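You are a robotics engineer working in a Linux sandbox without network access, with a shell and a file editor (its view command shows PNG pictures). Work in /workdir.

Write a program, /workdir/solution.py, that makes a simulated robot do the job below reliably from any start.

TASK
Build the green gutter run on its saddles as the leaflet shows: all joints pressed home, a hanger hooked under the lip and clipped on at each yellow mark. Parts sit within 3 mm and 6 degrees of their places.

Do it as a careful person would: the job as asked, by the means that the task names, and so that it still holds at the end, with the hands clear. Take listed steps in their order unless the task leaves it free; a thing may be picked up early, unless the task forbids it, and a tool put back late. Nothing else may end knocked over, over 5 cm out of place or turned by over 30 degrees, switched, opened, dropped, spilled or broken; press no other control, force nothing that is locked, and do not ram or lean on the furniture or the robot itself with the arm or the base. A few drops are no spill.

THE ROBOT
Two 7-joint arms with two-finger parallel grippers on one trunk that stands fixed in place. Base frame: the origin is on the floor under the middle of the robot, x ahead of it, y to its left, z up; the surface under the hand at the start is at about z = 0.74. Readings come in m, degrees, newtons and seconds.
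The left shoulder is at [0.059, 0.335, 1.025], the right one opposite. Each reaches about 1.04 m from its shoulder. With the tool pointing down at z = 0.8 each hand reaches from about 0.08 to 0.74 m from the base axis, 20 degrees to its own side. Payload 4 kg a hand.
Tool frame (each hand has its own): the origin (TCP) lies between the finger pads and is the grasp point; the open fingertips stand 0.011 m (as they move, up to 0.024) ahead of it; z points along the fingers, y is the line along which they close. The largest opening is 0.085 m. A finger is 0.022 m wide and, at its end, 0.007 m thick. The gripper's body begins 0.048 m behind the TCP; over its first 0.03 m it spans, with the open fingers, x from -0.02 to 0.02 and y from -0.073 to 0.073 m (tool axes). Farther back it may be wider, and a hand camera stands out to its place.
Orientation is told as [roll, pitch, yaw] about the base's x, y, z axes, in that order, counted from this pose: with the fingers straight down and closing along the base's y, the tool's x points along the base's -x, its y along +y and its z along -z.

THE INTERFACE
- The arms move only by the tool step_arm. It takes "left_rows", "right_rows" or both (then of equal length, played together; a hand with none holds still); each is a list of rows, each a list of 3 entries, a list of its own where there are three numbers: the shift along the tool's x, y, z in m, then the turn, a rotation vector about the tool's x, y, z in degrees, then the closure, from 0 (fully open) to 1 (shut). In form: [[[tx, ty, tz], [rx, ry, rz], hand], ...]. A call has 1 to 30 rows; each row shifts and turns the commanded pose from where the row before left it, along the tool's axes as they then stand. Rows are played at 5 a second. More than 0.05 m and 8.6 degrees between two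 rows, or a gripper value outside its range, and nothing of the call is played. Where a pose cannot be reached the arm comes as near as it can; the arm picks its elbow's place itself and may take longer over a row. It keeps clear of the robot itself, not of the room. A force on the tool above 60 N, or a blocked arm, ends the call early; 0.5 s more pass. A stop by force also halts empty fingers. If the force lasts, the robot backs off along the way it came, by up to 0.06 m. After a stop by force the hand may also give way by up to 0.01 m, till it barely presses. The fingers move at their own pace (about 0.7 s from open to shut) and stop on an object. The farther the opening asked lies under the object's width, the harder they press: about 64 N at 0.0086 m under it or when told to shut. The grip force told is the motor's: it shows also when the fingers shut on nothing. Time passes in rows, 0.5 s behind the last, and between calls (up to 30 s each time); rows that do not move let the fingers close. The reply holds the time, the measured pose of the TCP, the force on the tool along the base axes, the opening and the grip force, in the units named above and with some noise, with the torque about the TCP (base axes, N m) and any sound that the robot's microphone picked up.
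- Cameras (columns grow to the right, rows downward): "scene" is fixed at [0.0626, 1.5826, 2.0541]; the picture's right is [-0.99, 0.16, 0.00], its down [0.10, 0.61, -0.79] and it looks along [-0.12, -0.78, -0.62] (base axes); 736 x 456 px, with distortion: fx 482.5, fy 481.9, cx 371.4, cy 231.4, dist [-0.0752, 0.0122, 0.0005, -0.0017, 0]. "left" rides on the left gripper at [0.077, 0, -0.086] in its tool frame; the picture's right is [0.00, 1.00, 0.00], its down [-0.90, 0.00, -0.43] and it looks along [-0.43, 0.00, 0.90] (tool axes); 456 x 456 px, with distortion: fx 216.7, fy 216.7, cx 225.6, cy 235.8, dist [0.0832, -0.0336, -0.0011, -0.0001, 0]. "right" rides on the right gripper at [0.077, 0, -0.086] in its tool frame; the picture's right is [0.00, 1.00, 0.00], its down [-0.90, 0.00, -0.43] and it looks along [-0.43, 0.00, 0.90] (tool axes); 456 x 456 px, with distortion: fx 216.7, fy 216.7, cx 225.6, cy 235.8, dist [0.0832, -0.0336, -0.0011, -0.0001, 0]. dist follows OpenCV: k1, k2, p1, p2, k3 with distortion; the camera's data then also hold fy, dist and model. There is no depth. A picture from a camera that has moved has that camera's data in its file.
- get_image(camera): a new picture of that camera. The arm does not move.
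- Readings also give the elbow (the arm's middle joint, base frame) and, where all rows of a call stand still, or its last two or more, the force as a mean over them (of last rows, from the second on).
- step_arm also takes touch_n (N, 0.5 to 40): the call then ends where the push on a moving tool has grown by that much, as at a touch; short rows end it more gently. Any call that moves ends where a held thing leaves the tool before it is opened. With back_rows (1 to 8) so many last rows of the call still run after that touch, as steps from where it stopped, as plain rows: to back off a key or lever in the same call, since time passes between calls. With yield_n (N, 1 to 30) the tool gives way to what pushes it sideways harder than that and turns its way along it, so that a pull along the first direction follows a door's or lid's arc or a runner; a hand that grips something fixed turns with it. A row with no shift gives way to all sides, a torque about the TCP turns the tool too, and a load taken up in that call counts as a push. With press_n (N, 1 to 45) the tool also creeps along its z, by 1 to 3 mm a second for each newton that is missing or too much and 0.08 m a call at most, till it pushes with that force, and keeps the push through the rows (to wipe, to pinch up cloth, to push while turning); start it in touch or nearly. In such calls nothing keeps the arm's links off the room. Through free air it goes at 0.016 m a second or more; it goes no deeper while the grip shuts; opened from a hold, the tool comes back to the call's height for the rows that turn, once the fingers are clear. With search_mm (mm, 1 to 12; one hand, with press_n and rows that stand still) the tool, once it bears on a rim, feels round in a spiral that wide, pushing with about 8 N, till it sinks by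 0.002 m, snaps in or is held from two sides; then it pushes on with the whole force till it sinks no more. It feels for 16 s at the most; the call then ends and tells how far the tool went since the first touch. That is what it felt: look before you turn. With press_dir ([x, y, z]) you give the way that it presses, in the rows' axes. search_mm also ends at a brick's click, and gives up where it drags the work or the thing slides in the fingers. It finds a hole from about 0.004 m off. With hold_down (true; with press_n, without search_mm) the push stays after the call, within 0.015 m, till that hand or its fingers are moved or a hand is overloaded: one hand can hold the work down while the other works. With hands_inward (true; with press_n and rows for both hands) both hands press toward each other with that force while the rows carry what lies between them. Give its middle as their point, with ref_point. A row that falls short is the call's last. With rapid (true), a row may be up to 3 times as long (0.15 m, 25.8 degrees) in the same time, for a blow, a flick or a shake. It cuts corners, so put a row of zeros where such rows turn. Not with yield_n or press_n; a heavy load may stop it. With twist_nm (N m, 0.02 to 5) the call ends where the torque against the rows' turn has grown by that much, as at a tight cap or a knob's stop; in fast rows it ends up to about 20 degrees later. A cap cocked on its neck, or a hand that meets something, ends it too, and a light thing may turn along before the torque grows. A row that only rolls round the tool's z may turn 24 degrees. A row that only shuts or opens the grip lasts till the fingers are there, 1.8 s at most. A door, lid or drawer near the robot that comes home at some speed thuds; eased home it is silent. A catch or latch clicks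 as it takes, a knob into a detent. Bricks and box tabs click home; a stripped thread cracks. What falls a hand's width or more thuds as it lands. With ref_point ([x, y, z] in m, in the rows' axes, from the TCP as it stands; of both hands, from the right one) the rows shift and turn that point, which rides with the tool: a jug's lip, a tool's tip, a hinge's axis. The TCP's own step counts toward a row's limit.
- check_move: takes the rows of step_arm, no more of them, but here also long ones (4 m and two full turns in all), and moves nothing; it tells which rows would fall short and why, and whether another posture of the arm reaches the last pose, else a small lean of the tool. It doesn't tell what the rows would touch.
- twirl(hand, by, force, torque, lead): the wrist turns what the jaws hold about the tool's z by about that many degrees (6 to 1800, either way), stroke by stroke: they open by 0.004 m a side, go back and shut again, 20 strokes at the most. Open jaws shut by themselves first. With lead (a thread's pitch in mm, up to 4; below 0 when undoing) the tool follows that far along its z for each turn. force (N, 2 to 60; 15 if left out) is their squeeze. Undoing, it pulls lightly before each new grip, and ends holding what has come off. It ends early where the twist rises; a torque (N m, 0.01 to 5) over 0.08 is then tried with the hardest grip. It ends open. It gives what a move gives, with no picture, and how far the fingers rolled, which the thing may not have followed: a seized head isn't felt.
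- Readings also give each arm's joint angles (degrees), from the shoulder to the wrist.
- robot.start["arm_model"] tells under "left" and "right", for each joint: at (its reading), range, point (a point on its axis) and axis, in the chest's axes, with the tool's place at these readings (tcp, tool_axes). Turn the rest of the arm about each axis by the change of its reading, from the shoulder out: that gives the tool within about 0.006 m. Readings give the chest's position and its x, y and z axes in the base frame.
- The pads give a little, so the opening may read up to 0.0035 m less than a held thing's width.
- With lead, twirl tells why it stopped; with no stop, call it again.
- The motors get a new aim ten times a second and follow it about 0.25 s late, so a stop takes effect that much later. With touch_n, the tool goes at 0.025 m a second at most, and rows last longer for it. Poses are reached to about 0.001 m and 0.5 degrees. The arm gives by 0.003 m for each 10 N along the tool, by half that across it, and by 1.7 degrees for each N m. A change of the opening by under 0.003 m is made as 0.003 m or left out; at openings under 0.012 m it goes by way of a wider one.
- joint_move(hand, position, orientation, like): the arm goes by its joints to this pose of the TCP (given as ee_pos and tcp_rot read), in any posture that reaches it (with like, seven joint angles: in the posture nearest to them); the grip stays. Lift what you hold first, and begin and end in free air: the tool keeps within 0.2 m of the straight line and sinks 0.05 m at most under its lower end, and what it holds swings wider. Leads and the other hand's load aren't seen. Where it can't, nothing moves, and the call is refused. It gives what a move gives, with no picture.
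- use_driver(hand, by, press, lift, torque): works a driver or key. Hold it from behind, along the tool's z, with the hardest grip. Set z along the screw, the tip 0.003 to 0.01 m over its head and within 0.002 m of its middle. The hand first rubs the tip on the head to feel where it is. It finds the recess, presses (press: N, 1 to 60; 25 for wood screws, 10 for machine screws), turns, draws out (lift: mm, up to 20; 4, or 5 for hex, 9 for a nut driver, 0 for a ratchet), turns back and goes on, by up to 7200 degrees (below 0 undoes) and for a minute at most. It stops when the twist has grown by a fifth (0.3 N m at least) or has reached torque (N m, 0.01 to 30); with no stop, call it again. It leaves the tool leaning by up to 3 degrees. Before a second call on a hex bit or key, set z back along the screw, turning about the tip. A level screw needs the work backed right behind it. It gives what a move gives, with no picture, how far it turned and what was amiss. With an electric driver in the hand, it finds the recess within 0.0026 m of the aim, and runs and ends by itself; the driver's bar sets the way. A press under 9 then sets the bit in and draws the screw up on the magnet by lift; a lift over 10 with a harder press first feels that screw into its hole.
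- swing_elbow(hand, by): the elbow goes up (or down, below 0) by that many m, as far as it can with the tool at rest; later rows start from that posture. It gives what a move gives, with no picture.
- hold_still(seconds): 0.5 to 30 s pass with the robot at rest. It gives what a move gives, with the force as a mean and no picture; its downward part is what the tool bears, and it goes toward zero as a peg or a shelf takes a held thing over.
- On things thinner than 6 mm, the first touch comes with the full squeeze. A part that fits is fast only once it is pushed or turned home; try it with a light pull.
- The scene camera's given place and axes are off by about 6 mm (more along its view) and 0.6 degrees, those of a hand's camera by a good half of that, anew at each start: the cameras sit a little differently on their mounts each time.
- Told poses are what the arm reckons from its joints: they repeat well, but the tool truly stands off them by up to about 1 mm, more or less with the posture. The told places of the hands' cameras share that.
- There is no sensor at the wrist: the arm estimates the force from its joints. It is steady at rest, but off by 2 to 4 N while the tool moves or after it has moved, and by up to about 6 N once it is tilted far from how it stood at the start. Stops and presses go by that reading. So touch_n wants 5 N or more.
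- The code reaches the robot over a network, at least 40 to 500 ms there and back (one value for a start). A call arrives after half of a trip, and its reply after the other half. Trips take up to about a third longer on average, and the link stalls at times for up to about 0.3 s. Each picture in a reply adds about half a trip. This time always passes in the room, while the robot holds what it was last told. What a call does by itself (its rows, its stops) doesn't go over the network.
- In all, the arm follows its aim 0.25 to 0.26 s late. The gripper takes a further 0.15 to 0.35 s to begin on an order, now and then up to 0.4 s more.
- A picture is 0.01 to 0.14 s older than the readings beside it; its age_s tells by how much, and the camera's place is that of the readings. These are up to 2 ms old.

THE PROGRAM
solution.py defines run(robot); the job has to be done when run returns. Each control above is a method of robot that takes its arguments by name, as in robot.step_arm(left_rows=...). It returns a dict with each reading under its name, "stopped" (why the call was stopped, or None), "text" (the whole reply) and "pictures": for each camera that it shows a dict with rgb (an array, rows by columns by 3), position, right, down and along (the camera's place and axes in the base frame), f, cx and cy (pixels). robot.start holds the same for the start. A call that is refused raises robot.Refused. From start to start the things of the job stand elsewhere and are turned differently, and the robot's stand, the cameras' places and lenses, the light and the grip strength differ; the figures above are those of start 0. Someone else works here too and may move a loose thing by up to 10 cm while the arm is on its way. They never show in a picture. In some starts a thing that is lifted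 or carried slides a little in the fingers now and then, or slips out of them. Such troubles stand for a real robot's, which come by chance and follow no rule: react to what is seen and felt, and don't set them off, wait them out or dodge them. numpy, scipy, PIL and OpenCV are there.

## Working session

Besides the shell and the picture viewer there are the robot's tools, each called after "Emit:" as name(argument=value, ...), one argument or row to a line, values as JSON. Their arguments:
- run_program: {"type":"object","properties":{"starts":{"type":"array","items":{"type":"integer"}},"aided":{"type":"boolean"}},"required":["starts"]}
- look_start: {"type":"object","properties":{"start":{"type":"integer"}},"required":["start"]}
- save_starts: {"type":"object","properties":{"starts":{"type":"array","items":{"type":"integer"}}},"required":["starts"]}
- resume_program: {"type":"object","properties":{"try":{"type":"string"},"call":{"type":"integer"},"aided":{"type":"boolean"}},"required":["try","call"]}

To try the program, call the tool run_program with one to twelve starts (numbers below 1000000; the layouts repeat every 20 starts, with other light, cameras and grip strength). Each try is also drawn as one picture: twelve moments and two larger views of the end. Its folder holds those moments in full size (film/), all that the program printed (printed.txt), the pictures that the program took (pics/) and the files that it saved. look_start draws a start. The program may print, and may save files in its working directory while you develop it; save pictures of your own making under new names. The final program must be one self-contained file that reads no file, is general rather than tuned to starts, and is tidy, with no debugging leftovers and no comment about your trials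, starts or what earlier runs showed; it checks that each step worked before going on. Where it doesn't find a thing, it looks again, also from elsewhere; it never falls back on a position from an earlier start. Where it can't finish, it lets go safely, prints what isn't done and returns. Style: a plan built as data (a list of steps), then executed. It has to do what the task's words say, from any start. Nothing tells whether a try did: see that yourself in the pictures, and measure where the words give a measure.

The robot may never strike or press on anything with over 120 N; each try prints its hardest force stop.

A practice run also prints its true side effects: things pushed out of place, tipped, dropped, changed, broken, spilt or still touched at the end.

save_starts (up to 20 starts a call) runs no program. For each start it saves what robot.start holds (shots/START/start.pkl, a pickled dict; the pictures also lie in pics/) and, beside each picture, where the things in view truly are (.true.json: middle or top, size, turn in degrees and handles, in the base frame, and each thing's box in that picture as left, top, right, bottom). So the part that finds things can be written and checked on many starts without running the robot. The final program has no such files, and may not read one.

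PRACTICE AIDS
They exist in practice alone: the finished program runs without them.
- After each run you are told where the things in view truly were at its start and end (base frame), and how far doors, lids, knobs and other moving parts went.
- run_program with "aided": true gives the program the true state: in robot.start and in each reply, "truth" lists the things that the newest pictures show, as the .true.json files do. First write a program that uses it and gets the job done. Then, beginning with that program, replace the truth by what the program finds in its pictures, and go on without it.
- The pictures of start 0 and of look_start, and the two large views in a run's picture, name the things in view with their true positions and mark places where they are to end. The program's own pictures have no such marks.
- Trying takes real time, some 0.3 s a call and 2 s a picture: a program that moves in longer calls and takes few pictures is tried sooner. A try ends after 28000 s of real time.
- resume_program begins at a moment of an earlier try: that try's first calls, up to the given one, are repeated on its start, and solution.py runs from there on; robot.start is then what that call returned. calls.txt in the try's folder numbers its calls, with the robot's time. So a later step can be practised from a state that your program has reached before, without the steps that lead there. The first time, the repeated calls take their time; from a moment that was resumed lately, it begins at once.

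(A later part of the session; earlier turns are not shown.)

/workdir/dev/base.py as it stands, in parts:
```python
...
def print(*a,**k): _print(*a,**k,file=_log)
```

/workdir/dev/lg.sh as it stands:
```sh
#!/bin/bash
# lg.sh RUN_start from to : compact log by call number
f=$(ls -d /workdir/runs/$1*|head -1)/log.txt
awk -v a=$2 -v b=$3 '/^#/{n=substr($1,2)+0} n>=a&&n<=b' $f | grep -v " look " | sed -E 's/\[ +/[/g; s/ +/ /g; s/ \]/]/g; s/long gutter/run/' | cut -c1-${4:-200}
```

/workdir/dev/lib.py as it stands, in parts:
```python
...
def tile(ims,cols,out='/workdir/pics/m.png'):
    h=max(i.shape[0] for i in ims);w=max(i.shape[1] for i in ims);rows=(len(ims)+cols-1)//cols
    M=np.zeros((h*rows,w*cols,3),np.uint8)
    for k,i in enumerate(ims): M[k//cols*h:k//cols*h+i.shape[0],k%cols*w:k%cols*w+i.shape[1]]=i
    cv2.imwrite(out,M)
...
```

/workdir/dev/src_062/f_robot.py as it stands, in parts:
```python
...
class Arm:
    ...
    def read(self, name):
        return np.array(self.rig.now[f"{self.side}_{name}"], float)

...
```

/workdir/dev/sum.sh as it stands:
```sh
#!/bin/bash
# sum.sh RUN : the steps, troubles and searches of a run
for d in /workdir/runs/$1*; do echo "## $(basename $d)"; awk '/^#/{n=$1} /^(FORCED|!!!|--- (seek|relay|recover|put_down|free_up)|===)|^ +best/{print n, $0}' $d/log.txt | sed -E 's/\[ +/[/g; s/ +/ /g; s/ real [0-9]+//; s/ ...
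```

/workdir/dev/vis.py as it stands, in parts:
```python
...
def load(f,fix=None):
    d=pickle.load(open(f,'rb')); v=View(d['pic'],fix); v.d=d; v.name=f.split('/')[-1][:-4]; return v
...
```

Emit:
run_program(
  starts=[200,301,303],
  aided=true,
)

```text
start 200: the program ran to its end; ended at 1007 s after 520 calls; force stops 0; side effects: run strainer on the floor; picture: runs/076_start200/film.png
truly, at the start (base frame, m): long green gutter middle [0.52, 0.1, 0.833], turned -90.0 degrees; hidden hanger middle [0.357, 0.09, 0.773], turned -90.0 degrees; hidden hanger middle [0.332, 0.026, 0.773], turned -89.0 degrees; hidden hanger middle [0.357, -0.06, 0.773], turned -90.0 degrees; wire leaf strainer middle [0.341, 0.386, 0.789], turned -112.0 degrees; green slip joiner middle [0.357, -0.156, 0.799], turned 0.0 degrees; short green gutter middle [0.357, -0.33, 0.797], turned 0.0 degrees; green left-hand end cap middle [0.522, 0.368, 0.8], turned -180.0 degrees; green right-hand end cap middle [0.522, -0.365, 0.8], turned 0.0 degrees; drop outlet middle [0.301, 0.18, 0.768], turned 64.0 degrees; gutter kit board middle [0.45, 0.0, 0.768], turned -90.0 degrees
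truly, at the end (base frame, m): long green gutter middle [0.518, 0.098, 0.833], turned -90.0 degrees; hidden hanger middle [0.52, 0.023, 0.871], turned -90.0 degrees; hidden hanger middle [0.521, 0.213, 0.87], turned -90.0 degrees; hidden hanger middle [0.519, -0.166, 0.87], turned -90.0 degrees; green slip joiner middle [0.517, -0.063, 0.831], turned 0.0 degrees; short green gutter middle [0.516, -0.16, 0.833], turned 0.0 degrees; green left-hand end cap middle [0.52, 0.366, 0.8], turned 180.0 degrees; green right-hand end cap middle [0.516, -0.366, 0.8], turned 0.0 degrees; drop outlet middle [0.539, 0.118, 0.777], turned 43.0 degrees; clip middle [0.585, 0.212, 0.871], turned to -3.6 degrees (shut -6.0, open 25.0); clip middle [0.582, -0.167, 0.872], turned to -2.1 degrees (shut -6.0, open 25.0); clip middle [0.583, 0.023, 0.872], turned to -3.9 degrees (shut -6.0, open 25.0); gutter kit board middle [0.445, -0.001, 0.768], turned -90.0 degrees; orange crew t-shirt middle [0.783, -0.302, 0.784], its own corners (two of the hem, then the upper outer ends) [[0.877, -0.294, 0.743], [0.773, -0.321, 0.742], [0.864, -0.173, 0.752], [0.852, -0.362, 0.741]], the middle of its top edge [0.673, -0.27, 0.744], 12% lying open; gutter leaflet middle [0.819, 0.168, 0.873], turned -105.0 degrees
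truly, parts that move: clip turns from -6 (shut) to 25 (open) degrees: -6 at the start, -6 to -6 on the way, -6 at the end; clip turns from -6 (shut) to 25 (open) degrees: -6 at the start, -6 to -6 on the way, -6 at the end; clip turns from -6 (shut) to 25 (open) degrees: -6 at the start, -6 to 2.5 on the way, -2.1 at the end; clip turns from -6 (shut) to 25 (open) degrees: -6 at the start, -6 to -6 on the way, -6 at the end; clip turns from -6 (shut) to 25 (open) degrees: -6 at the start, -6 to -6 on the way, -6 at the end; clip turns from -6 (shut) to 25 (open) degrees: -6 at the start, -6 to -6 on the way, -6 at the end; clip turns from -6 (shut) to 25 (open) degrees: -6 at the start, -6 to -6 on the way, -6 at the end; clip turns from -6 (shut) to 25 (open) degrees: -6 at the start, -6 to -6 on the way, -6 at the end
press the joiner onto the long gutter: the joiner has slipped out of the hand
press the short gutter into the joiner: the short gutter does not sink into its saddles
press the short gutter into the joiner: a joint has come apart
press the outlet into its hole: the outlet has slipped out of the hand
set the strainer into the outlet: the strainer has slipped out of the hand
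set the strainer into the outlet: the fingers missed the strainer
set the strainer into the outlet: there is no way to take the strainer
set the strainer into the outlet: there is no way to take the strainer
set the strainer into the outlet: there is no way to take the strainer
not done: set the strainer into the outlet; press on the left cap; press on the right cap; set the run in its place on the saddles

start 301: the program ran to its end; ended at 1477 s after 737 calls; force stops 0; side effects: run strainer on the floor; picture: runs/076_start301/film.png
truly, at the start (base frame, m): long green gutter middle [0.57, 0.2, 0.833], turned -90.0 degrees; hidden hanger middle [0.373, 0.203, 0.773], turned -107.0 degrees; hidden hanger middle [0.407, 0.115, 0.773], turned -90.0 degrees; hidden hanger middle [0.388, 0.031, 0.773], turned -112.0 degrees; wire leaf strainer middle [0.41, 0.39, 0.789], turned 90.0 degrees; green slip joiner middle [0.407, -0.056, 0.799], turned 0.0 degrees; short green gutter middle [0.407, -0.23, 0.797], turned 0.0 degrees; green left-hand end cap middle [0.572, 0.468, 0.8], turned -180.0 degrees; green right-hand end cap middle [0.572, -0.265, 0.8], turned 0.0 degrees; drop outlet middle [0.416, 0.312, 0.768], turned 71.0 degrees; gutter kit board middle [0.5, 0.1, 0.768], turned -90.0 degrees
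truly, at the end (base frame, m): long green gutter middle [0.522, 0.194, 0.833], turned -86.0 degrees; hidden hanger middle [0.516, 0.309, 0.87], turned -86.0 degrees; hidden hanger middle [0.53, 0.119, 0.871], turned -86.0 degrees; hidden hanger middle [0.544, -0.07, 0.87], turned -86.0 degrees; green slip joiner middle [0.533, 0.034, 0.831], turned 4.0 degrees; short green gutter middle [0.54, -0.062, 0.833], turned 4.0 degrees; green left-hand end cap middle [0.502, 0.464, 0.8], turned -176.0 degrees; green right-hand end cap middle [0.559, -0.27, 0.8], turned 4.0 degrees; drop outlet middle [0.542, 0.216, 0.777], turned 49.0 degrees; clip middle [0.58, 0.313, 0.871], turned to -3.6 degrees (shut -6.0, open 25.0); clip middle [0.607, -0.065, 0.871], turned to -1.9 degrees (shut -6.0, open 25.0); clip middle [0.594, 0.124, 0.872], turned to -3.9 degrees (shut -6.0, open 25.0); gutter kit board middle [0.456, 0.092, 0.768], turned -86.0 degrees; orange crew t-shirt middle [0.833, -0.202, 0.784], its own corners (two of the hem, then the upper outer ends) [[0.927, -0.194, 0.743], [0.823, -0.221, 0.742], [0.914, -0.073, 0.752], [0.902, -0.262, 0.741]], the middle of its top edge [0.723, -0.17, 0.744], 12% lying open; gutter leaflet middle [0.894, 0.225, 0.873], turned -81.0 degrees
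truly, parts that move: clip turns from -6 (shut) to 25 (open) degrees: -6 at the start, -6 to -1.9 on the way, -1.9 at the end; clip turns from -6 (shut) to 25 (open) degrees: -6 at the start, -6 to -6 on the way, -6 at the end; clip turns from -6 (shut) to 25 (open) degrees: -6 at the start, -6 to -6 on the way, -6 at the end; clip turns from -6 (shut) to 25 (open) degrees: -6 at the start, -6 to -6 on the way, -6 at the end; clip turns from -6 (shut) to 25 (open) degrees: -6 at the start, -6 to -6 on the way, -6 at the end; clip turns from -6 (shut) to 25 (open) degrees: -6 at the start, -6 to -6 on the way, -6 at the end; clip turns from -6 (shut) to 25 (open) degrees: -6 at the start, -6 to -6 on the way, -6 at the end; clip turns from -6 (shut) to 25 (open) degrees: -6 at the start, -6 to -6 on the way, -6 at the end
press the joiner onto the long gutter: the joiner has slipped out of the hand
press the joiner onto the long gutter: a joint has come apart
press the joiner onto the long gutter: the joiner does not snap
press the joiner onto the long gutter: the right hand does not reach its place
press the short gutter into the joiner: the short gutter has slipped out of the hand
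hook and clip on hanger 1: the hanger has slipped out of the hand
press the outlet into its hole: the outlet has slipped out of the hand
set the strainer into the outlet: the strainer has slipped out of the hand
set the strainer into the outlet: there is no way to take the strainer
set the strainer into the outlet: there is no way to take the strainer
set the strainer into the outlet: there is no way to take the strainer
set the strainer into the outlet: there is no way to take the strainer
not done: set the strainer into the outlet; press on the left cap; press on the right cap; set the run in its place on the saddles

start 303: the program ran to its end; ended at 318 s after 65 calls; force stops 0; side effects: none; picture: runs/076_start303/film.png
truly, at the start (base frame, m): long green gutter middle [0.62, 0.05, 0.833], turned -90.0 degrees; hidden hanger middle [0.457, 0.04, 0.773], turned -90.0 degrees; hidden hanger middle [0.457, -0.035, 0.773], turned -90.0 degrees; hidden hanger middle [0.457, -0.11, 0.773], turned -90.0 degrees; wire leaf strainer middle [0.598, 0.399, 0.789], turned 30.0 degrees; green slip joiner middle [0.457, -0.206, 0.799], turned 0.0 degrees; short green gutter middle [0.457, -0.38, 0.797], turned 0.0 degrees; green left-hand end cap middle [0.622, 0.318, 0.8], turned -180.0 degrees; green right-hand end cap middle [0.622, -0.415, 0.8], turned 0.0 degrees; drop outlet middle [0.506, 0.128, 0.768], turned 105.0 degrees; gutter kit board middle [0.55, -0.05, 0.768], turned -90.0 degrees
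truly, at the end (base frame, m): long green gutter middle [0.62, 0.05, 0.833], turned -90.0 degrees; hidden hanger middle [0.457, 0.04, 0.773], turned -90.0 degrees; hidden hanger middle [0.457, -0.035, 0.773], turned -90.0 degrees; hidden hanger middle [0.457, -0.11, 0.773], turned -90.0 degrees; wire leaf strainer middle [0.598, 0.399, 0.789], turned 30.0 degrees; green slip joiner middle [0.457, -0.206, 0.799], turned 0.0 degrees; short green gutter middle [0.457, -0.38, 0.797], turned 0.0 degrees; green left-hand end cap middle [0.622, 0.318, 0.8], turned -180.0 degrees; green right-hand end cap middle [0.622, -0.415, 0.8], turned 0.0 degrees; drop outlet middle [0.506, 0.128, 0.768], turned 105.0 degrees
truly, parts that move: clip turns from -6 (shut) to 25 (open) degrees: -6 at the start, -6 to -6 on the way, -6 at the end; clip turns from -6 (shut) to 25 (open) degrees: -6 at the start, -6 to -6 on the way, -6 at the end; clip turns from -6 (shut) to 25 (open) degrees: -6 at the start, -6 to -6 on the way, -6 at the end
find the board and the parts: the long gutter is not in sight
find the board and the parts: the long gutter is not in sight
find the board and the parts: the long gutter is not in sight
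find the board and the parts: the long gutter is not in sight
find the board and the parts: the long gutter is not in sight
not done: find the board and the parts; press the joiner onto the long gutter; press the short gutter into the joiner; find the yellow marks; hook and clip on hanger 1; hook and clip on hanger 2; hook and clip on hanger 3; press the outlet into its hole; set the strainer into the outlet; press on the left cap; press on the right cap; set the run in its place on the saddles
```

```bash
cd /workdir && dev/lg.sh 076_start303 0 14 220; python3 - <<'E'
exec(open('/workdir/dev/lib.py').read())
ims=[]
for n in (4,5,7,8,10,11):
    d=pickle.load(open(f'runs/076_start303/v{n:03d}.pkl','rb')); ims.append(cv2.imdecode(d['pic']['rgb'],1)[...,::-1]); print(d['wood'])
for s in ('left','right'):
    f=sorted(glob.glob(f'runs/076_start303/pics/*{s}.png'))[0]; print(f); ims.append(cv2.imread(f))
tile([cv2.resize(i,(380,380)) for i in ims],4)
E
```

```text
=== find the board and the parts (state 0)
--- survey [] real 1
--- find_board [] real 1
#1 [10] L[550.1 220.4 1099.7][-0.2 14.8 180.] F[1 0 0] w85.2 d150.6 
#2 [18] R[550.1 -220. 1100.3][0.1 15.1 180.1] F[-1 0 1] w85.2 d160.6 
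#3 [20] L[499.4 219.8 1120.8][0.2 -27.8 180.] F[1 1 1] w85.2 d1.0 R[499.5 -219.8 1119.8][-0.2 -28. 180.1] F[0 0 2] w85.2 d0.6 
 best 0.28 n3613 [0.27, 0.07, 0.28, 0.07, 0.27, 0.07, 0.27, 0.07] run [629.4 48.6 832.7] [-0.3 0.6 -1.1] err[9.4 -1.4 -0.3] y-90.0 t0
#6 [35] L[499.9 389.7 1120.8][0.2 -27.8 180.] F[0 1 2] w85.2 d0.9 R[500.2 -49.8 1119.3][-0.2 -27.9 180.] F[0 -2 1] w85.2 d0.8 
 best 0.28 n3804 [0.28, 0.07, 0.28, 0.06, 0.28, 0.07, 0.07, 0.28] run [623.8 48.9 832.7] [-0. -1.5 -0.9] moved[-5.6 0.3 0.] err[3.8 -1.1 -0.3] y-90.0 t0
#9 [55] L[500. 48.9 1119.7][0.2 -27.7 180.] F[0 1 2] w85.2 d1.1 R[499.2 -390.5 1120.][-0.1 -27.9 180.] F[-1 0 2] w85.2 d0.9 
 best 0.30 n7317 [0.3, 0.07, 0.07, 0.3, 0.3, 0.07, 0.3, 0.07] run [629.7 48.8 832.8] [-0.2 0.7 -1.] moved[5.9 -0.1 0.] err[9.7 -1.2 -0.2] y-90.0 t0
!!! find_board Trouble the run is not in sight
!!! survey Trouble the run is not in sight
--- recover [] real 107
#12 [81] L[467. 49.3 1181.6][0.2 -27.7 180.] F[0 2 2] w85.2 d0.8 
#13 [83] R[466.4 -389.9 1181.6][-0.2 -27.9 180.] F[-2 0 2] w85.2 d0.4 
=== find the board and the parts (state 13)
--- survey [] real 121
--- find_board [] real 121
#14 [86] L[549.8 220.4 1100.5][-0.1 15. 180.1] F[1 0 0] w85.2 d207.0 
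[5.17 0.45 0.07]
[4.98 0.5  0.05]
[5.17 0.45 0.07]
[4.98 0.5  0.05]
[5.17 0.45 0.07]
[4.98 0.5  0.05]
runs/076_start303/pics/000_left.png
runs/076_start303/pics/000_right.png
```

View /workdir/pics/m.png

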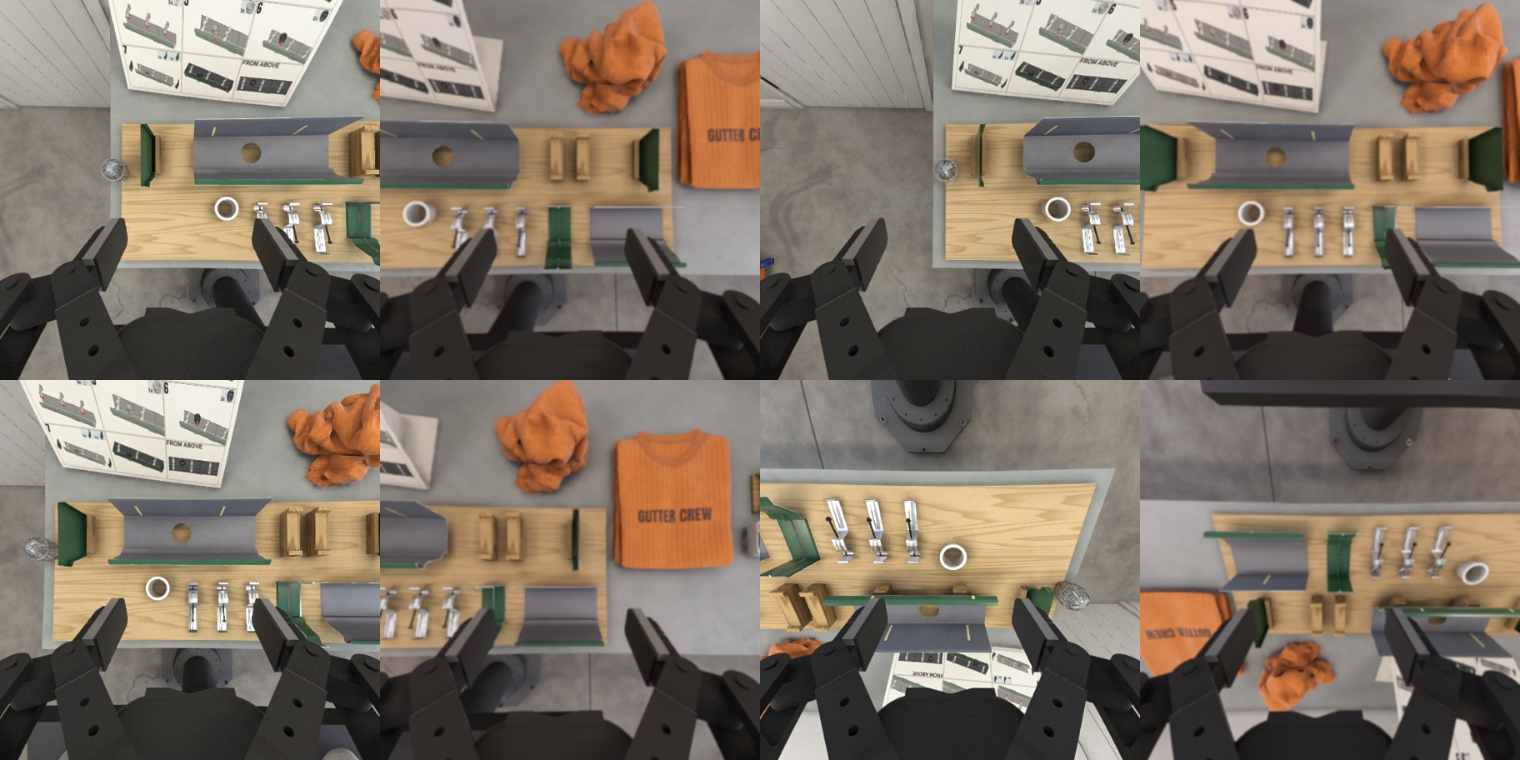

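```bash
cd /workdir && for f in runs/05[3-9]*/log.txt runs/06*/log.txt runs/07[4-6]*/log.txt; do echo -n "$(basename $(dirname $f)) "; grep -m1 "best.*long gutter" $f | sed -E 's/ +/ /g; s/long gutter.*err/err/' | cut -c1-100; done
```

```text
053_start3  best 0.53 n3441 [0.52, 0.11, 0.52, 0.11, 0.52, 0.11, 0.53, 0.12] err[ 3.7 0.5 -0.9] y-90.0 t0
053_start4  best 0.47 n3624 [0.46, 0.1, 0.47, 0.1, 0.46, 0.1, 0.47, 0.09] err[ 1.8 3.4 -2. ] y-90.0 t0
053_start5  best 0.50 n3706 [0.5, 0.06, 0.5, 0.08, 0.5, 0.04, 0.5, 0.07] err[0.1 3.2 1.6] y-90.0 t0
053_start6  best 0.52 n3192 [0.52, 0.08, 0.52, 0.07, 0.52, 0.07, 0.52, 0.08] err[1.2 4.9 2.3] y-90.0 t0
055_start12  best 0.41 n2389 [0.41, 0.11, 0.4, 0.11, 0.4, 0.11, 0.01, 0.07] err[ 3.1 -1.7 -0.3] y-90.0 t0
055_start14  best 0.53 n3421 [0.52, 0.08, 0.52, 0.08, 0.52, 0.09, 0.53, 0.08] err[ 1.1 0. -0.3] y-90.0 t0
055_start15  best 0.35 n2793 [0.35, 0.05, 0.35, 0.06, 0.35, 0.04, 0.33, 0.06] err[ 1.4 4.5 -0.3] y-90.0 t0
055_start8  best 0.40 n3818 [0.4, 0.08, 0.4, 0.08, 0.4, 0.08, 0.4, 0.08] err[ 1.2 3.8 -0.3] y-90.0 t0
056_start14 057_start12  best 0.41 n2381 [0.41, 0.12, 0.41, 0.11, 0.41, 0.11, 0.01, 0.06] err[ 3.2 -1.7 -0.3] y-90.0 t0
057_start15  best 0.37 n2781 [0.36, 0.06, 0.36, 0.06, 0.37, 0.06, 0.35, 0.06] err[ 1.3 4.5 -0.3] y-90.0 t0
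057_start16  best 0.38 n2910 [0.38, 0.06, 0.36, 0.05, 0.35, 0.06, 0.38, 0.06] err[ 0.5 5.2 -0.2] y-90.0 t0
057_start8  best 0.39 n3628 [0.39, 0.08, 0.39, 0.08, 0.39, 0.08, 0.39, 0.08] err[ 1.2 3.8 -0.3] y-90.0 t0
058_start16 059_start12  best 0.41 n3243 [0.41, 0.11, 0.41, 0.12, 0.4, 0.11, 0.41, 0.12] err[ 3. -1.7 -0.3] y-90.0 t0
059_start17  best 0.33 n3071 [0.32, 0.07, 0.32, 0.07, 0.33, 0.08, 0.32, 0.04] err[ 1.7 3.5 -0.3] y-90.0 t0
059_start18  best 0.37 n3192 [0.32, 0.09, 0.01, 0.04, 0.01, 0.04, 0.37, 0.08] err[ 3.1 -2.2 -0.2] y-90.0 t0
059_start19  best 0.05 n1600 [0.01, 0.05, 0.05, 0.02, 0.02, 0.04, 0.02, 0.03] err[-222.5 -347.9 -0.3] y-90.0 t0
062_start10  best 0.52 n3691 [0.52, 0.08, 0.52, 0.08, 0.52, 0.07, 0.52, 0.08] err[ 2. -0.3 -0.3] y-90.0 t0
062_start11  best 0.50 n3147 [0.49, 0.05, 0.45, 0.07, 0.43, 0.07, 0.5, 0.06] err[-0.5 -5.3 -0.3] y-90.0 t0
062_start13  best 0.47 n3132 [0.46, 0.09, 0.46, 0.06, 0.47, 0.09, 0.46, 0.07] err[ 0.8 3.3 -0.2] y-90.0 t0
062_start19  best 0.44 n3999 [0.44, 0.1, 0.44, 0.09, 0.44, 0.08, 0.09, 0.02] err[-3.8 -0.8 -0.3] y-90.0 t0
062_start9  best 0.55 n3570 [0.55, 0.09, 0.55, 0.09, 0.55, 0.06, 0.55, 0.08] err[ 4.9 -1.9 -0.3] y-90.0 t0
074_start200  best 0.65 n3470 [0.65, 0.07, 0.65, 0.07, 0.64, 0.07, 0.64, 0.06] err[-0.6 -2.7 -0.3] y-90.0 t0
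075_start200  best 0.67 n3481 [0.65, 0.07, 0.66, 0.07, 0.64, 0.07, 0.67, 0.07] err[-0.6 -2.3 -0.3] y-90.0 t0
076_start200  best 0.66 n3446 [0.64, 0.07, 0.64, 0.07, 0.66, 0.07, 0.63, 0.05] err[-0.7 -2.5 -0.3] y-90.0 t0
076_start301  best 0.51 n2882 [0.5, 0.08, 0.5, 0.07, 0.5, 0.08, 0.51, 0.08] err[ 0.4 0.3 -0.3] y-90.0 t0
076_start303  best 0.28 n3613 [0.27, 0.07, 0.28, 0.07, 0.27, 0.07, 0.27, 0.07] err[ 9.4 -1.4 -0.3] y-90.0 t0
```

```bash
cd /workdir && dev/sum.sh 076_start200 | grep -v "best 0.[0-9]* \(short\|outlet\|hanger\|strainer\|joiner\).*y.*t.*XX" | awk 'NR>12' | head -70
```

```text
#35 best 0.66  joiner [-112.4 -275.4 9.3] [-0.3 -0.1 -0.4] err[-0.4 0.6 -1.7] y-1.0 t90
#54 FORCED DROP ('joiner', 'under')
#55 !!! put_joiner Trouble the joiner has slipped out of the hand
#55 --- recover []
#65 === press the joiner onto the long gutter (state 65)
#65 --- seek ['joiner']
#74 best 0.49  joiner [-0.6 -159.9 9.3] [-0.2 -0.1 -0.6] err[-0.6 0.1 -1.7] y-1.0 t90
#74 --- free_up ['joiner']
#74 --- relay ['joiner']
#89 --- seek ['joiner']
#98 best 0.64  joiner [-163.3 -255.9 9.3] [-0.2 -0.1 -1.5] err[-0.3 0.1 -1.7] y-2.0 t90
#137 === press the short gutter into the joiner (state 137)
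#156 !!! put_short Trouble the short gutter does not sink into its saddles
#156 --- recover []
#159 --- put_down ['right']
#171 === press the short gutter into the joiner (state 171)
#171 --- seek ['short gutter']
#179 best 0.84  short gutter [-163.5 -300.3 6.9] [-0.2 0.3 0.1] err[0.5 -0.3 -2.1] y0.0 t90
#217 !!! put_short Trouble a joint has come apart
#217 --- recover []
#232 === press the short gutter into the joiner (state 232)
#232 --- seek ['short gutter']
#240 best 0.04  short gutter [2.7 -251.6 6.9] [0. -0. -89.8] err[5.7 8.4 -38.1] y0.0 t90
#240 best 0.81  short gutter [-3.1 -259.8 43.7] [-0.6 0.4 -0.1] moved[-5.8 -8.2 36.7] err[-0.1 0.2 -1.3] y0.0 t90
#263 === find the yellow marks (state 263)
#265 === hook and clip on hanger 1 (state 265)
#297 === hook and clip on hanger 2 (state 297)
#331 === hook and clip on hanger 3 (state 331)
#364 === press the outlet into its hole (state 364)
#374 FORCED DROP ('outlet', 0, 0, 0)
#375 !!! put_outlet Trouble the outlet has slipped out of the hand
#375 --- recover []
#383 === press the outlet into its hole (state 383)
#383 --- seek ['outlet']
#391 best 0.79  outlet [-223.4 78.7 -21.3] [0. 0. -1.2] err[-1.4 -0.3 -1.3] y69.0 t0
#423 === set the strainer into the outlet (state 423)
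#432 FORCED DROP ('strainer', 0, 0, 0)
#433 !!! put_strainer Trouble the strainer has slipped out of the hand
#433 --- recover []
#440 === set the strainer into the outlet (state 440)
#440 --- seek ['strainer']
#450 best 0.28  strainer [-325. 170.3 -0.1] [0. -0. -46.] err[-16. 767.3 759.9] y-167.0 t83
#450 best 0.31  strainer [-305.4 228.7 -10.9] [-37.2 -78.2 -47.7] moved[19.6 58.4 -10.8] err[3.6 825.7 749.1] y-167.0 t83
#458 best 0.25  strainer [34.6 272.8 -0.1] [0. -0. -36.5] err[343.6 869.8 759.9] y-167.0 t83
#458 best 0.40  strainer [-39.9 84.8 80.4] [85.4 31.5 84.3] moved[-74.5 -187.9 80.4] err[269.1 681.8 840.4] y-167.0 t83
#458 --- free_up ['strainer']
#458 --- relay ['strainer']
#461 --- free_up ['strainer']
#461 --- relay ['strainer']
#468 !!! relay Trouble the fingers missed the strainer
#468 !!! free_up Trouble the fingers missed the strainer
#468 !!! take Trouble the fingers missed the strainer
#468 !!! put_strainer Trouble the fingers missed the strainer
#468 --- recover []
#476 === set the strainer into the outlet (state 476)
#476 --- seek ['strainer']
#484 best 0.15  strainer [15.9 21.4 -0.1] [0. -0. -123.8] err[324.9 618.4 759.9] y-167.0 t83
#484 best 0.36  strainer [20.4 21.4 20.4] [-178. 11. 64.9] moved[4.4 0. 20.5] err[329.4 618.4 780.4] y-167.0 t83
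#492 best 0.24  strainer [48.1 235.3 -0.1] [0. -0. 167.9] err[357.1 832.3 759.9] y-167.0 t83
#492 best 0.42  strainer [-39.9 89. 77.5] [74.7 76.1 73.3] moved[-88. -146.3 77.5] err[269.1 686. 837.5] y-167.0 t83
#492 --- free_up ['strainer']
#492 --- relay ['strainer']
#497 --- seek ['strainer']
#505 best 0.27  strainer [15.6 20.7 -0.1] [0. -0. -129.4] err[324.6 617.7 759.9] y-167.0 t83
#505 best 0.52  strainer [17.3 17.2 1.7] [153.4 18.7 53.9] moved[1.7 -3.5 1.8] err[326.3 614.2 761.7] y-167.0 t83
#505 --- free_up ['strainer']
#505 --- relay ['strainer']
#505 !!! free_up Trouble there is no way to take the strainer
#505 !!! take Trouble there is no way to take the strainer
#505 !!! put_strainer Trouble there is no way to take the strainer
```

```bash
cd /workdir && dev/lg.sh 076_start200 108 156 200 | cut -c1-175; echo ...;  dev/lg.sh 076_start200 190 218 200 | cut -c1-175
```

```text
 fit 0.42 n143 run [-3.3 0. 42.9] [0. 0. -0.4] moved[-0.4 -0.8 0.] err[-1.3 0. -2.1] y-90.0 t0
#109 [273] L[4.7 188.5 22.7][0.2 -0. 89.6] F[0 0 -1] w85.3 d0.8 
#110 [275] L[4.7 188. -7.2][0.2 -0. 89.6] F[0 0 -2] w85.3 d0.7 
#111 [279] R[-72. -211.1 90.3][-0.5 -0.2 269.8] F[1 0 0] w1.9 d1.6 
 follow 0.97 [0. 0.1 0.1] joiner [-6.4 -197.6 39.1] [-0.1 -0.2 -0.2] err[-0.4 0.4 -1.9] y0.0 t90
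 fit 0.44 n80 run [-2.5 0.6 42.9] [0. 0. -0.3] moved[0.7 0.5 0.] err[-0.5 0.6 -2.1] y-90.0 t0
#113 [281] R[-68.7 -212. 90.5][-0.4 -0.2 269.8] F[0 -3 0] w1.9 d1.0 
#114 [282] R[-69.9 -211.6 90.1][-0.3 0.4 269.8] F[0 0 1] w1.9 d0.5 
#115 [284] L[5.1 176.3 -7.3][0.2 -0. 89.6] F[0 0 0] w85.3 d0.9 
#116 [286] R[-69.4 -174.1 90.2][-0.3 0.4 269.7] F[0 0 0] w1.9 d0.4 
#117 [289] L[5. 132.6 -6.7][0.2 -0. 89.6] F[0 2 0] w85.3 d0.6 R[-70. -217.6 91.2][-0.3 0.2 269.7] F[1 0 0] w1.9 d0.8 
#118 [291] R[-70. -217.2 94.9][-0.3 0.4 269.8] F[1 -1 -2] w1.9 d0.3 
--- squeeze ['joiner'] real 343
#119 [292] L[4.9 131.4 -7.6][0.1 -0. 89.5] F[1 3 -1] w85.3 d1.9 R[-69.8 -216.9 94.5][-0.5 0.4 269.7] F[0 -3 -2] w1.9 d0.8 
#120 [293] L[5.2 130.1 -7.8][-0.2 0. 89.5] F[1 8 -1] w85.3 d4.4 R[-69.7 -217.5 94.7][-0.8 0.4 269.5] F[0 -6 -1] w1.9 d2.7 
#121 [295] L[5. 129.4 -7.8][-0.3 0. 89.5] F[1 12 -2] w85.3 d7.3 R[-69.8 -218.4 94.9][-0.7 0.4 269.7] F[0 -8 0] w1.9 d4.0 
#122 [296] L[5.1 129.1 -8.][-0.5 -0.1 89.5] F[1 17 -2] w85.3 d10.7 R[-69.9 -218.5 94.7][-0.7 0.4 269.7] F[0 -11 1] w1.9 d4.7 
#123 [298] L[5.4 128.9 -8.1][-0.6 -0.1 89.4] F[0 20 -1] w85.3 d13.5 R[-69.8 -218.5 94.7][-0.7 0.4 269.6] F[0 -11 1] w1.9 d4.7 
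#124 [299] L[5.4 128.9 -8.1][-0.7 -0.1 89.4] F[-1 25 0] w85.3 d16.9 R[-69.6 -218.5 95.][-0.7 0.5 269.6] F[0 -12 0] w1.9 d6.1 
#125 [300] L[5.4 128.7 -8.3][-0.9 -0.2 89.4] F[-2 30 0] w85.3 d19.8 R[-69.7 -218.5 94.6][-0.7 0.5 269.6] F[-1 -16 1] w1.9 d8.2 
#126 [302] L[5.4 128.6 -8.3][-1. -0.2 89.5] F[-1 32 0] w85.3 d22.0 R[-69.5 -218.4 94.8][-0.8 0.5 269.6] F[-1 -17 1] w1.9 d9.0 
#127 [303] L[6. 127.7 -8.2][-1.1 -0.2 89.4] F[1 35 2] w85.3 d24.5 R[-69.6 -218.5 94.6][-1. 0.5 269.6] F[0 -19 0] w1.9 d10.7 heard: snap
#128 [305] L[5.8 128.4 -8.5][-1.1 -0.3 89.3] F[-2 0 -1] w85.3 d0.8 R[-70.5 -218.1 94.4][-0.9 0.5 269.6] F[-1 0 0] w1.9 d1.0 
#129 [306] L[5.5 127.2 -8.7][-1.4 -0.2 89.2] F[-2 10 0] w85.3 d6.5 
#130 [308] R[-69.2 -217.9 95.][-1.1 1.1 269.7] F[1 0 1] w18.0 d0.8 
#131 [309] R[-69.3 -217.8 94.9][-1.2 1. 269.7] F[0 0 1] w1.9 d0.8 
#132 [310] L[5.1 127.6 -8.8][-1.5 -0.2 89.2] F[0 -1 0] w85.3 d0.9 
#133 [313] L[7.8 191.4 -7.][-0.4 -0.1 89.7] F[0 -1 1] w85.3 d1.2 R[-68.2 -176. 93.8][-1.1 0.8 269.8] F[-7 -5 3] w1.9 d3.7 
#134 [314] R[-68.2 -175.9 93.8][-1.1 0.8 269.8] F[-7 -5 3] w1.9 d3.7 
#135 [315] R[-68.3 -176.3 93.1][-0.6 0.5 269.9] F[-14 -8 8] w1.9 d3.7 
#136 [317] R[-68.4 -176.2 93.2][-0.8 0.4 270.] F[0 -1 0] w18.0 d3.8 
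#137 [319] L[8.6 191.5 138.][-0.2 0.1 90.1] F[-1 1 0] w85.3 d0.7 R[-62. -173.6 135.2][-0. -0.4 270.] F[1 0 -1] w18.0 d3.4 
=== press the short gutter into the joiner (state 137)
--- put_short ['short gutter'] real 388
--- take [] real 388
#138 [321] R[-61.8 -174. 135.1][0.4 -0.5 269.9] F[0 0 -1] w85.3 d0.5 
#139 [323] R[-101.6 -429.1 75.7][0.3 0.1 270.] F[1 1 -1] w85.3 d1.5 
 fit 0.88 n140 short gutter [-168.8 -429.4 7.] [0. 0.1 -0.2] moved[-5.5 -0.1 0.] err[0.2 0.6 -2.] y0.0 t90
#141 [326] R[-107.1 -429.7 77.6][0.3 0. 270.] F[1 -1 0] w85.3 d0.6 
 fit 0.74 n146 short gutter [-169.1 -429.7 7.] [0. 0.2 -0.3] moved[-0.3 -0.3 0.] err[-0.1 0.3 -2.] y0.0 t90
#143 [328] R[-107.1 -429.9 77.7][0.2 -0. 269.6] F[0 -1 0] w17.7 d0.2 
#144 [329] R[-107.2 -429.8 73.2][-0.2 0.2 269.7] F[1 0 -1] w17.7 d0.9 
#145 [330] R[-107. -429.9 74.6][-0.2 0.1 269.6] F[1 0 0] w17.7 d0.6 
#146 [332] R[-107.7 -430.2 32.4][-0.2 0.2 269.7] F[0 0 0] w17.7 d0.6 
#147 [334] R[-107.8 -430.2 32.4][-0.2 0.2 269.7] F[0 0 0] w2.5 d0.7 
#149 [337] L[8.8 188.8 117.3][0.1 0.1 89.8] F[-1 -1 2] w85.3 d1.2 
 fit 0.32 n142 run [-2.3 -2.5 42.9] [0. 0. 0.2] moved[-3.7 -2.4 0.] err[-0.3 -0.5 -2.1] y-90.0 t0
#151 [339] L[4.9 185.3 23.5][0.1 0. 90.3] F[-2 -1 0] w85.3 d0.8 
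#152 [341] L[4.9 185.3 -6.7][0.1 0. 90.3] F[0 1 1] w85.3 d0.8 
#153 [345] R[62.9 -299.4 84.9][-0.3 -0.2 269.7] F[-1 0 -3] w2.5 d1.6 
 follow 0.97 [0.3 -0.3 0.1] short gutter [1.2 -299.2 58.8] [-0. -0.2 -0.3] err[0.2 -0.2 -2.2] y0.0 t90
 fit 0.53 n84 run [-2.6 -1.9 42.9] [0. 0. 0.2] moved[-0.3 0.7 0.] err[-0.6 0.1 -2.1] y-90.0 t0
#155 [346] R[62.6 -297.3 84.9][-0.3 -0.1 269.7] F[2 0 -2] w2.5 d0.5 
#156 [348] R[62. -296.3 76.2][-0.1 0.2 270.2] F[-1 1 2] w2.5 d5.9 stopped in row 2 (right hand): the force on the tool changed by as much as was asked; the 
!!! put_short Trouble the short gutter does not sink into its saddles
--- recover [] real 420
...
#190 [414] L[3.9 185.8 23.8][0. 0.1 89.7] F[-1 1 0] w85.3 d0.6 
#191 [416] L[4.3 185.9 -6.2][0. -0. 89.7] F[0 1 -1] w85.3 d0.8 
#192 [418] R[56.2 -298.5 83.][0.2 -0. 269.3] F[-1 0 0] w2.5 d1.4 
 follow 0.98 [0.1 -0.1 -0.] short gutter [-5.5 -297.8 57.6] [0.1 0. -0.7] err[0.5 1.2 -2.4] y-1.0 t90
 fit 0.36 n93 run [-2.4 -1.8 42.9] [0. 0. 0.1] moved[1.1 0.6 0.] err[-0.4 0.2 -2.1] y-90.0 t0
#194 [420] R[57.7 -296.8 85.1][-0.1 0.5 269.8] F[-2 0 1] w2.5 d0.9 
#195 [421] R[57.5 -297.6 84.1][0.2 -0.2 269.3] F[-2 1 2] w2.5 d0.6 
#196 [422] R[57.8 -297.6 69.8][0.2 -0.2 269.3] F[-1 0 0] w2.5 d0.5 
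#197 [423] R[59. -294.9 69.4][0.2 -0. 269.7] F[-3 -1 -1] w2.5 d0.8 
#198 [425] L[4.7 173.8 -5.7][0. -0. 89.7] F[0 0 0] w85.3 d1.2 
#199 [428] R[59.3 -261.4 68.][-0.1 0. 269.7] F[-2 -2 -1] w2.5 d1.2 
#200 [429] R[60.2 -260.9 68.4][-0. 0. 269.7] F[0 -2 0] w18.0 d0.7 
#201 [431] R[59.1 -261. 138.8][-0. -0.1 269.8] F[1 -1 0] w18.0 d1.2 
#202 [433] R[59.3 -260.9 138.6][-0. -0.1 269.7] F[1 -1 -1] w85.3 d0.9 
#203 [435] R[4.2 -384.6 117.5][0. -0.2 270.4] F[0 0 0] w85.3 d1.3 
 fit 0.00 n93 run [-2.4 -1.8 42.9] [0. 0. 0.1] moved[0. 0. 0.] err[-0.4 0.2 -2.1] y-90.0 t0
#205 [437] R[6.2 -383.6 23.1][-0. 0. 269.9] F[0 0 0] w85.3 d1.2 
#206 [439] R[5.4 -384.1 -7.2][0.1 -0. 269.9] F[0 0 0] w85.3 d0.5 
#207 [441] R[6.2 -370.9 -6.6][-0. -0.1 269.9] F[0 0 -1] w85.3 d1.1 
--- squeeze ['short gutter'] real 516
#208 [442] L[5. 170.7 -6.1][-0.1 0.1 89.6] F[1 1 0] w85.3 d1.0 R[5.8 -368.6 -7.1][0.2 -0.1 269.9] F[0 -1 0] w85.3 d0.8 
#209 [444] L[5.1 170.2 -6.1][-0.3 0.1 89.2] F[0 7 1] w85.3 d4.2 R[5.8 -368.5 -7.2][0.3 -0.1 269.9] F[-1 -7 1] w85.3 d4.5 
#210 [445] L[4.9 170. -6.2][-0.5 0.1 89.2] F[0 12 2] w85.3 d7.9 R[5.8 -368.4 -7.1][0.4 -0. 269.9] F[-1 -11 0] w85.3 d8.4 
#211 [447] L[4.9 169.8 -6.2][-0.6 0.1 89.2] F[0 18 2] w85.3 d11.5 R[5.8 -368.2 -7.2][0.6 -0.1 269.9] F[-1 -18 2] w85.3 d11.9 
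#212 [448] L[4.9 169.7 -6.3][-0.7 0.1 89.2] F[-1 22 2] w85.3 d13.4 R[5.8 -368.2 -7.2][0.6 -0. 269.9] F[-1 -20 0] w85.3 d13.9 
#213 [450] L[4.8 169.5 -6.4][-0.8 0.1 89.3] F[0 24 2] w85.3 d16.3 R[5.7 -368.3 -7.1][0.7 -0. 269.7] F[-2 -25 1] w85.3 d17.2 
#214 [451] L[4.6 169.2 -6.6][-0.9 0.1 89.3] F[0 29 3] w85.3 d19.0 R[5.6 -368.1 -7.1][0.8 0.1 269.7] F[-2 -28 1] w85.3 d19.9 
#215 [452] L[4.9 168.8 -6.5][-1.1 0. 89.2] F[0 34 3] w85.3 d21.7 R[5.8 -367.9 -7.1][0.9 -0. 269.8] F[-2 -35 2] w85.3 d22.8 heard: snap
#216 [454] L[4.9 168.6 -5.3][-1.3 -0.3 89.1] F[0 0 0] w85.3 d1.2 R[7.1 -368. -7.1][1.1 0.1 269.9] F[0 -4 -1] w85.3 d1.3 
#217 [455] L[5.1 178.9 -5.3][-1.2 -0.3 89.1] F[0 -3 0] w85.3 d1.2 R[6.3 -377.2 -7.4][1. 0.1 269.9] F[2 0 0] w85.3 d0.9 heard: pop
!!! put_short Trouble a joint has come apart
--- recover [] real 539
#218 [457] L[5.2 180.5 64.9][-1. 0. 89.] F[0 -1 0] w85.3 d0.5 
```

```bash
cd /workdir && dev/sum.sh 076_start301 | awk 'NR>9' | head -32; n=$(awk '/^#/{n=substr($1,2)} /heard: pop/{print n; exit}' runs/076_start301/log.txt); dev/lg.sh 076_start301 $((n-24)) $((n+1)) 200 | cut -c1-170
```

```text
#23 best 0.79  strainer [-161.2 190.3 1.1] [0.1 0.1 35.3] err[-1.2 0.3 0.1] y90.0 t0
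#23 === press the joiner onto the long gutter (state 23)
#36 FORCED DROP ('joiner', 0.1, 0, 0)
#37 !!! put_joiner Trouble the joiner has slipped out of the hand
#37 --- recover []
#45 === press the joiner onto the long gutter (state 45)
#45 --- seek ['joiner']
#53 best 0.48  joiner [-149.4 -250.2 10.4] [-0.1 -0.1 0. ] err[-0.4 0.8 -0.6] y0.0 t90
#84 !!! put_joiner Trouble a joint has come apart
#84 --- recover []
#130 === press the joiner onto the long gutter (state 130)
#130 --- seek ['joiner']
#139 best 0.04  joiner [-22.2 -229.2 10.4] [-0. -0. -80.7] err[-23.2 -68.2 -0.6] y-1.0 t90
#139 best 0.40  joiner [0. -158.8 9.7] [-0.2 0.2 -0.4] moved[22.2 70.4 -0.7] err[-1. 2.2 -1.3] y-1.0 t90
#139 --- free_up ['joiner']
#139 --- relay ['joiner']
#179 --- seek ['joiner']
#188 best 0.53  joiner [-160.2 -268.1 10.4] [0. -0. -2.3] err[-0.2 0.9 -0.6] y-2.0 t90
#228 !!! put_joiner Trouble the joiner does not snap
#228 --- recover []
#232 --- put_down ['right']
#287 !!! hold Trouble the right hand does not reach its place
#287 !!! centre_run Trouble the right hand does not reach its place
#287 !!! recover Trouble the right hand does not reach its place
#287 --- recover []
#327 === press the joiner onto the long gutter (state 327)
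#327 --- seek ['joiner']
#335 best 0.56  joiner [-193. -272.8 10.4] [-0. 0. 4.2] err[0. 0.2 -0.6] y4.0 t90
#368 === press the short gutter into the joiner (state 368)
#386 FORCED DROP ('short gutter', 0.1, 0, 0)
#387 !!! put_short Trouble the short gutter has slipped out of the hand
#387 --- recover []
#60 [167] R[-214.1 -264.4 61.5][-0.4 -0.2 270.3] F[1 0 1] w2.0 d0.4 
#62 [172] L[7.8 189.2 119.][0.1 0.3 90.] F[-1 0 -1] w85.2 d0.5 
 fit 0.82 n147 run [0.7 0.2 44.1] [0. -0. 0.2] moved[-0.7 -0.5 0.] err[0.7 0.2 -0.9] y-90.0 t0
#64 [174] L[7.6 188.1 23.8][-0.1 -0.1 90.3] F[-1 -1 -1] w85.2 d0.7 
#65 [177] L[7.5 188.1 -6.][-0.1 -0.1 90.3] F[0 0 0] w85.2 d0.5 
#66 [180] R[-65.4 -211.5 90.5][-0.2 -0.1 270.4] F[1 0 0] w2.0 d1.4 
 follow 0.95 [2.6 -0.1 -1.1] joiner [0. -198.6 36.6] [-1. -0.1 0.4] err[0. -0.6 -0.4] y0.0 t88
 fit 0.61 n66 run [1.4 0.5 44.1] [0. 0. 0.2] moved[0.8 0.3 0.] err[1.4 0.5 -0.9] y-90.0 t0
#68 [182] R[-63.8 -211.9 94.4][0.4 -0.2 270.3] F[1 0 -1] w2.0 d0.4 
 follow 0.96 [0.3 -0. -0.1] joiner [1.7 -198.7 40.4] [-0.5 -0.2 0.3] err[-0.3 -0.7 -0.6] y0.0 t89
 fit 0.63 n72 run [1.3 0.4 44.1] [0. -0. 0.2] moved[-0.2 -0.1 0.] err[1.3 0.4 -0.9] y-90.0 t0
#70 [183] R[-63.9 -212.1 93.8][0.9 0.1 270.3] F[2 1 -1] w2.0 d0.5 
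#71 [185] L[8.1 174.5 -5.8][-0.1 -0.1 90.3] F[0 2 0] w85.2 d1.2 
#72 [188] R[-63.6 -174.9 95.5][0.8 -0.1 269.7] F[0 -3 2] w2.0 d1.5 
#73 [191] L[8.5 132.5 -5.7][-0.2 -0.2 90.2] F[-1 2 -2] w85.2 d0.6 R[-63.7 -217.7 95.4][1.1 -0.1 269.9] F[-1 0 3] w2.0 d1.3 
#74 [192] R[-63.7 -218. 99.][1. 0.1 269.9] F[-1 0 0] w2.0 d1.0 
--- squeeze ['joiner'] real 239
#75 [194] L[8.7 132.3 -5.9][-0.3 -0.2 90.1] F[-1 4 -1] w85.2 d2.7 R[-63.4 -217.4 98.7][0.9 0.1 269.9] F[-2 -4 1] w2.0 d2.1 
#76 [195] L[8.7 131.7 -5.9][-0.4 -0.2 90.1] F[-2 8 -1] w85.2 d5.3 R[-63. -218.1 98.8][1. 0.1 269.9] F[-1 -4 0] w2.0 d3.8 
#77 [197] L[8.5 131.3 -5.9][-0.5 -0.2 90.1] F[-1 13 -1] w85.2 d8.4 R[-62.7 -217.8 99.1][0.9 0.1 269.9] F[-2 -7 1] w2.0 d5.2 
#78 [198] L[9.3 130.4 -5.9][-0.5 -0.2 89.9] F[0 15 -1] w85.2 d10.3 R[-62.7 -218.2 99.2][0.8 0.1 270.] F[-3 -10 3] w2.0 d6.8 heard: snap
#79 [200] L[9.5 130.1 -5.8][-0.7 -0.1 89.8] F[-1 3 -1] w85.2 d0.4 R[-62.3 -218.2 99.6][0.9 0.1 270.] F[0 3 -1] w2.0 d0.6 
#80 [201] L[9.8 129.9 -5.2][-1. -0.2 89.8] F[0 12 0] w85.2 d6.6 
#81 [202] R[-62.2 -218.2 99.6][1. 0.2 269.8] F[-1 0 2] w18.0 d0.6 
#82 [204] R[-61.9 -218.9 99.5][1. 0.3 270.] F[-1 0 1] w2.0 d1.1 
#83 [205] L[10.3 129.5 -5.7][-1.3 -0.1 89.6] F[0 3 0] w85.2 d0.5 
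#84 [208] L[7.9 190.8 -5.7][-0.1 -0.3 90.1] F[-1 0 -1] w85.2 d0.7 R[-63.8 -174.9 97.3][1. 0.2 269.9] F[-1 0 2] w2.0 d1.3 heard: pop
!!! put_joiner Trouble a joint has come apart
--- recover [] real 271
#85 [210] L[8.3 190.8 64.6][-0.1 -0.3 90.2] F[-1 0 -1] w85.2 d0.8 
```

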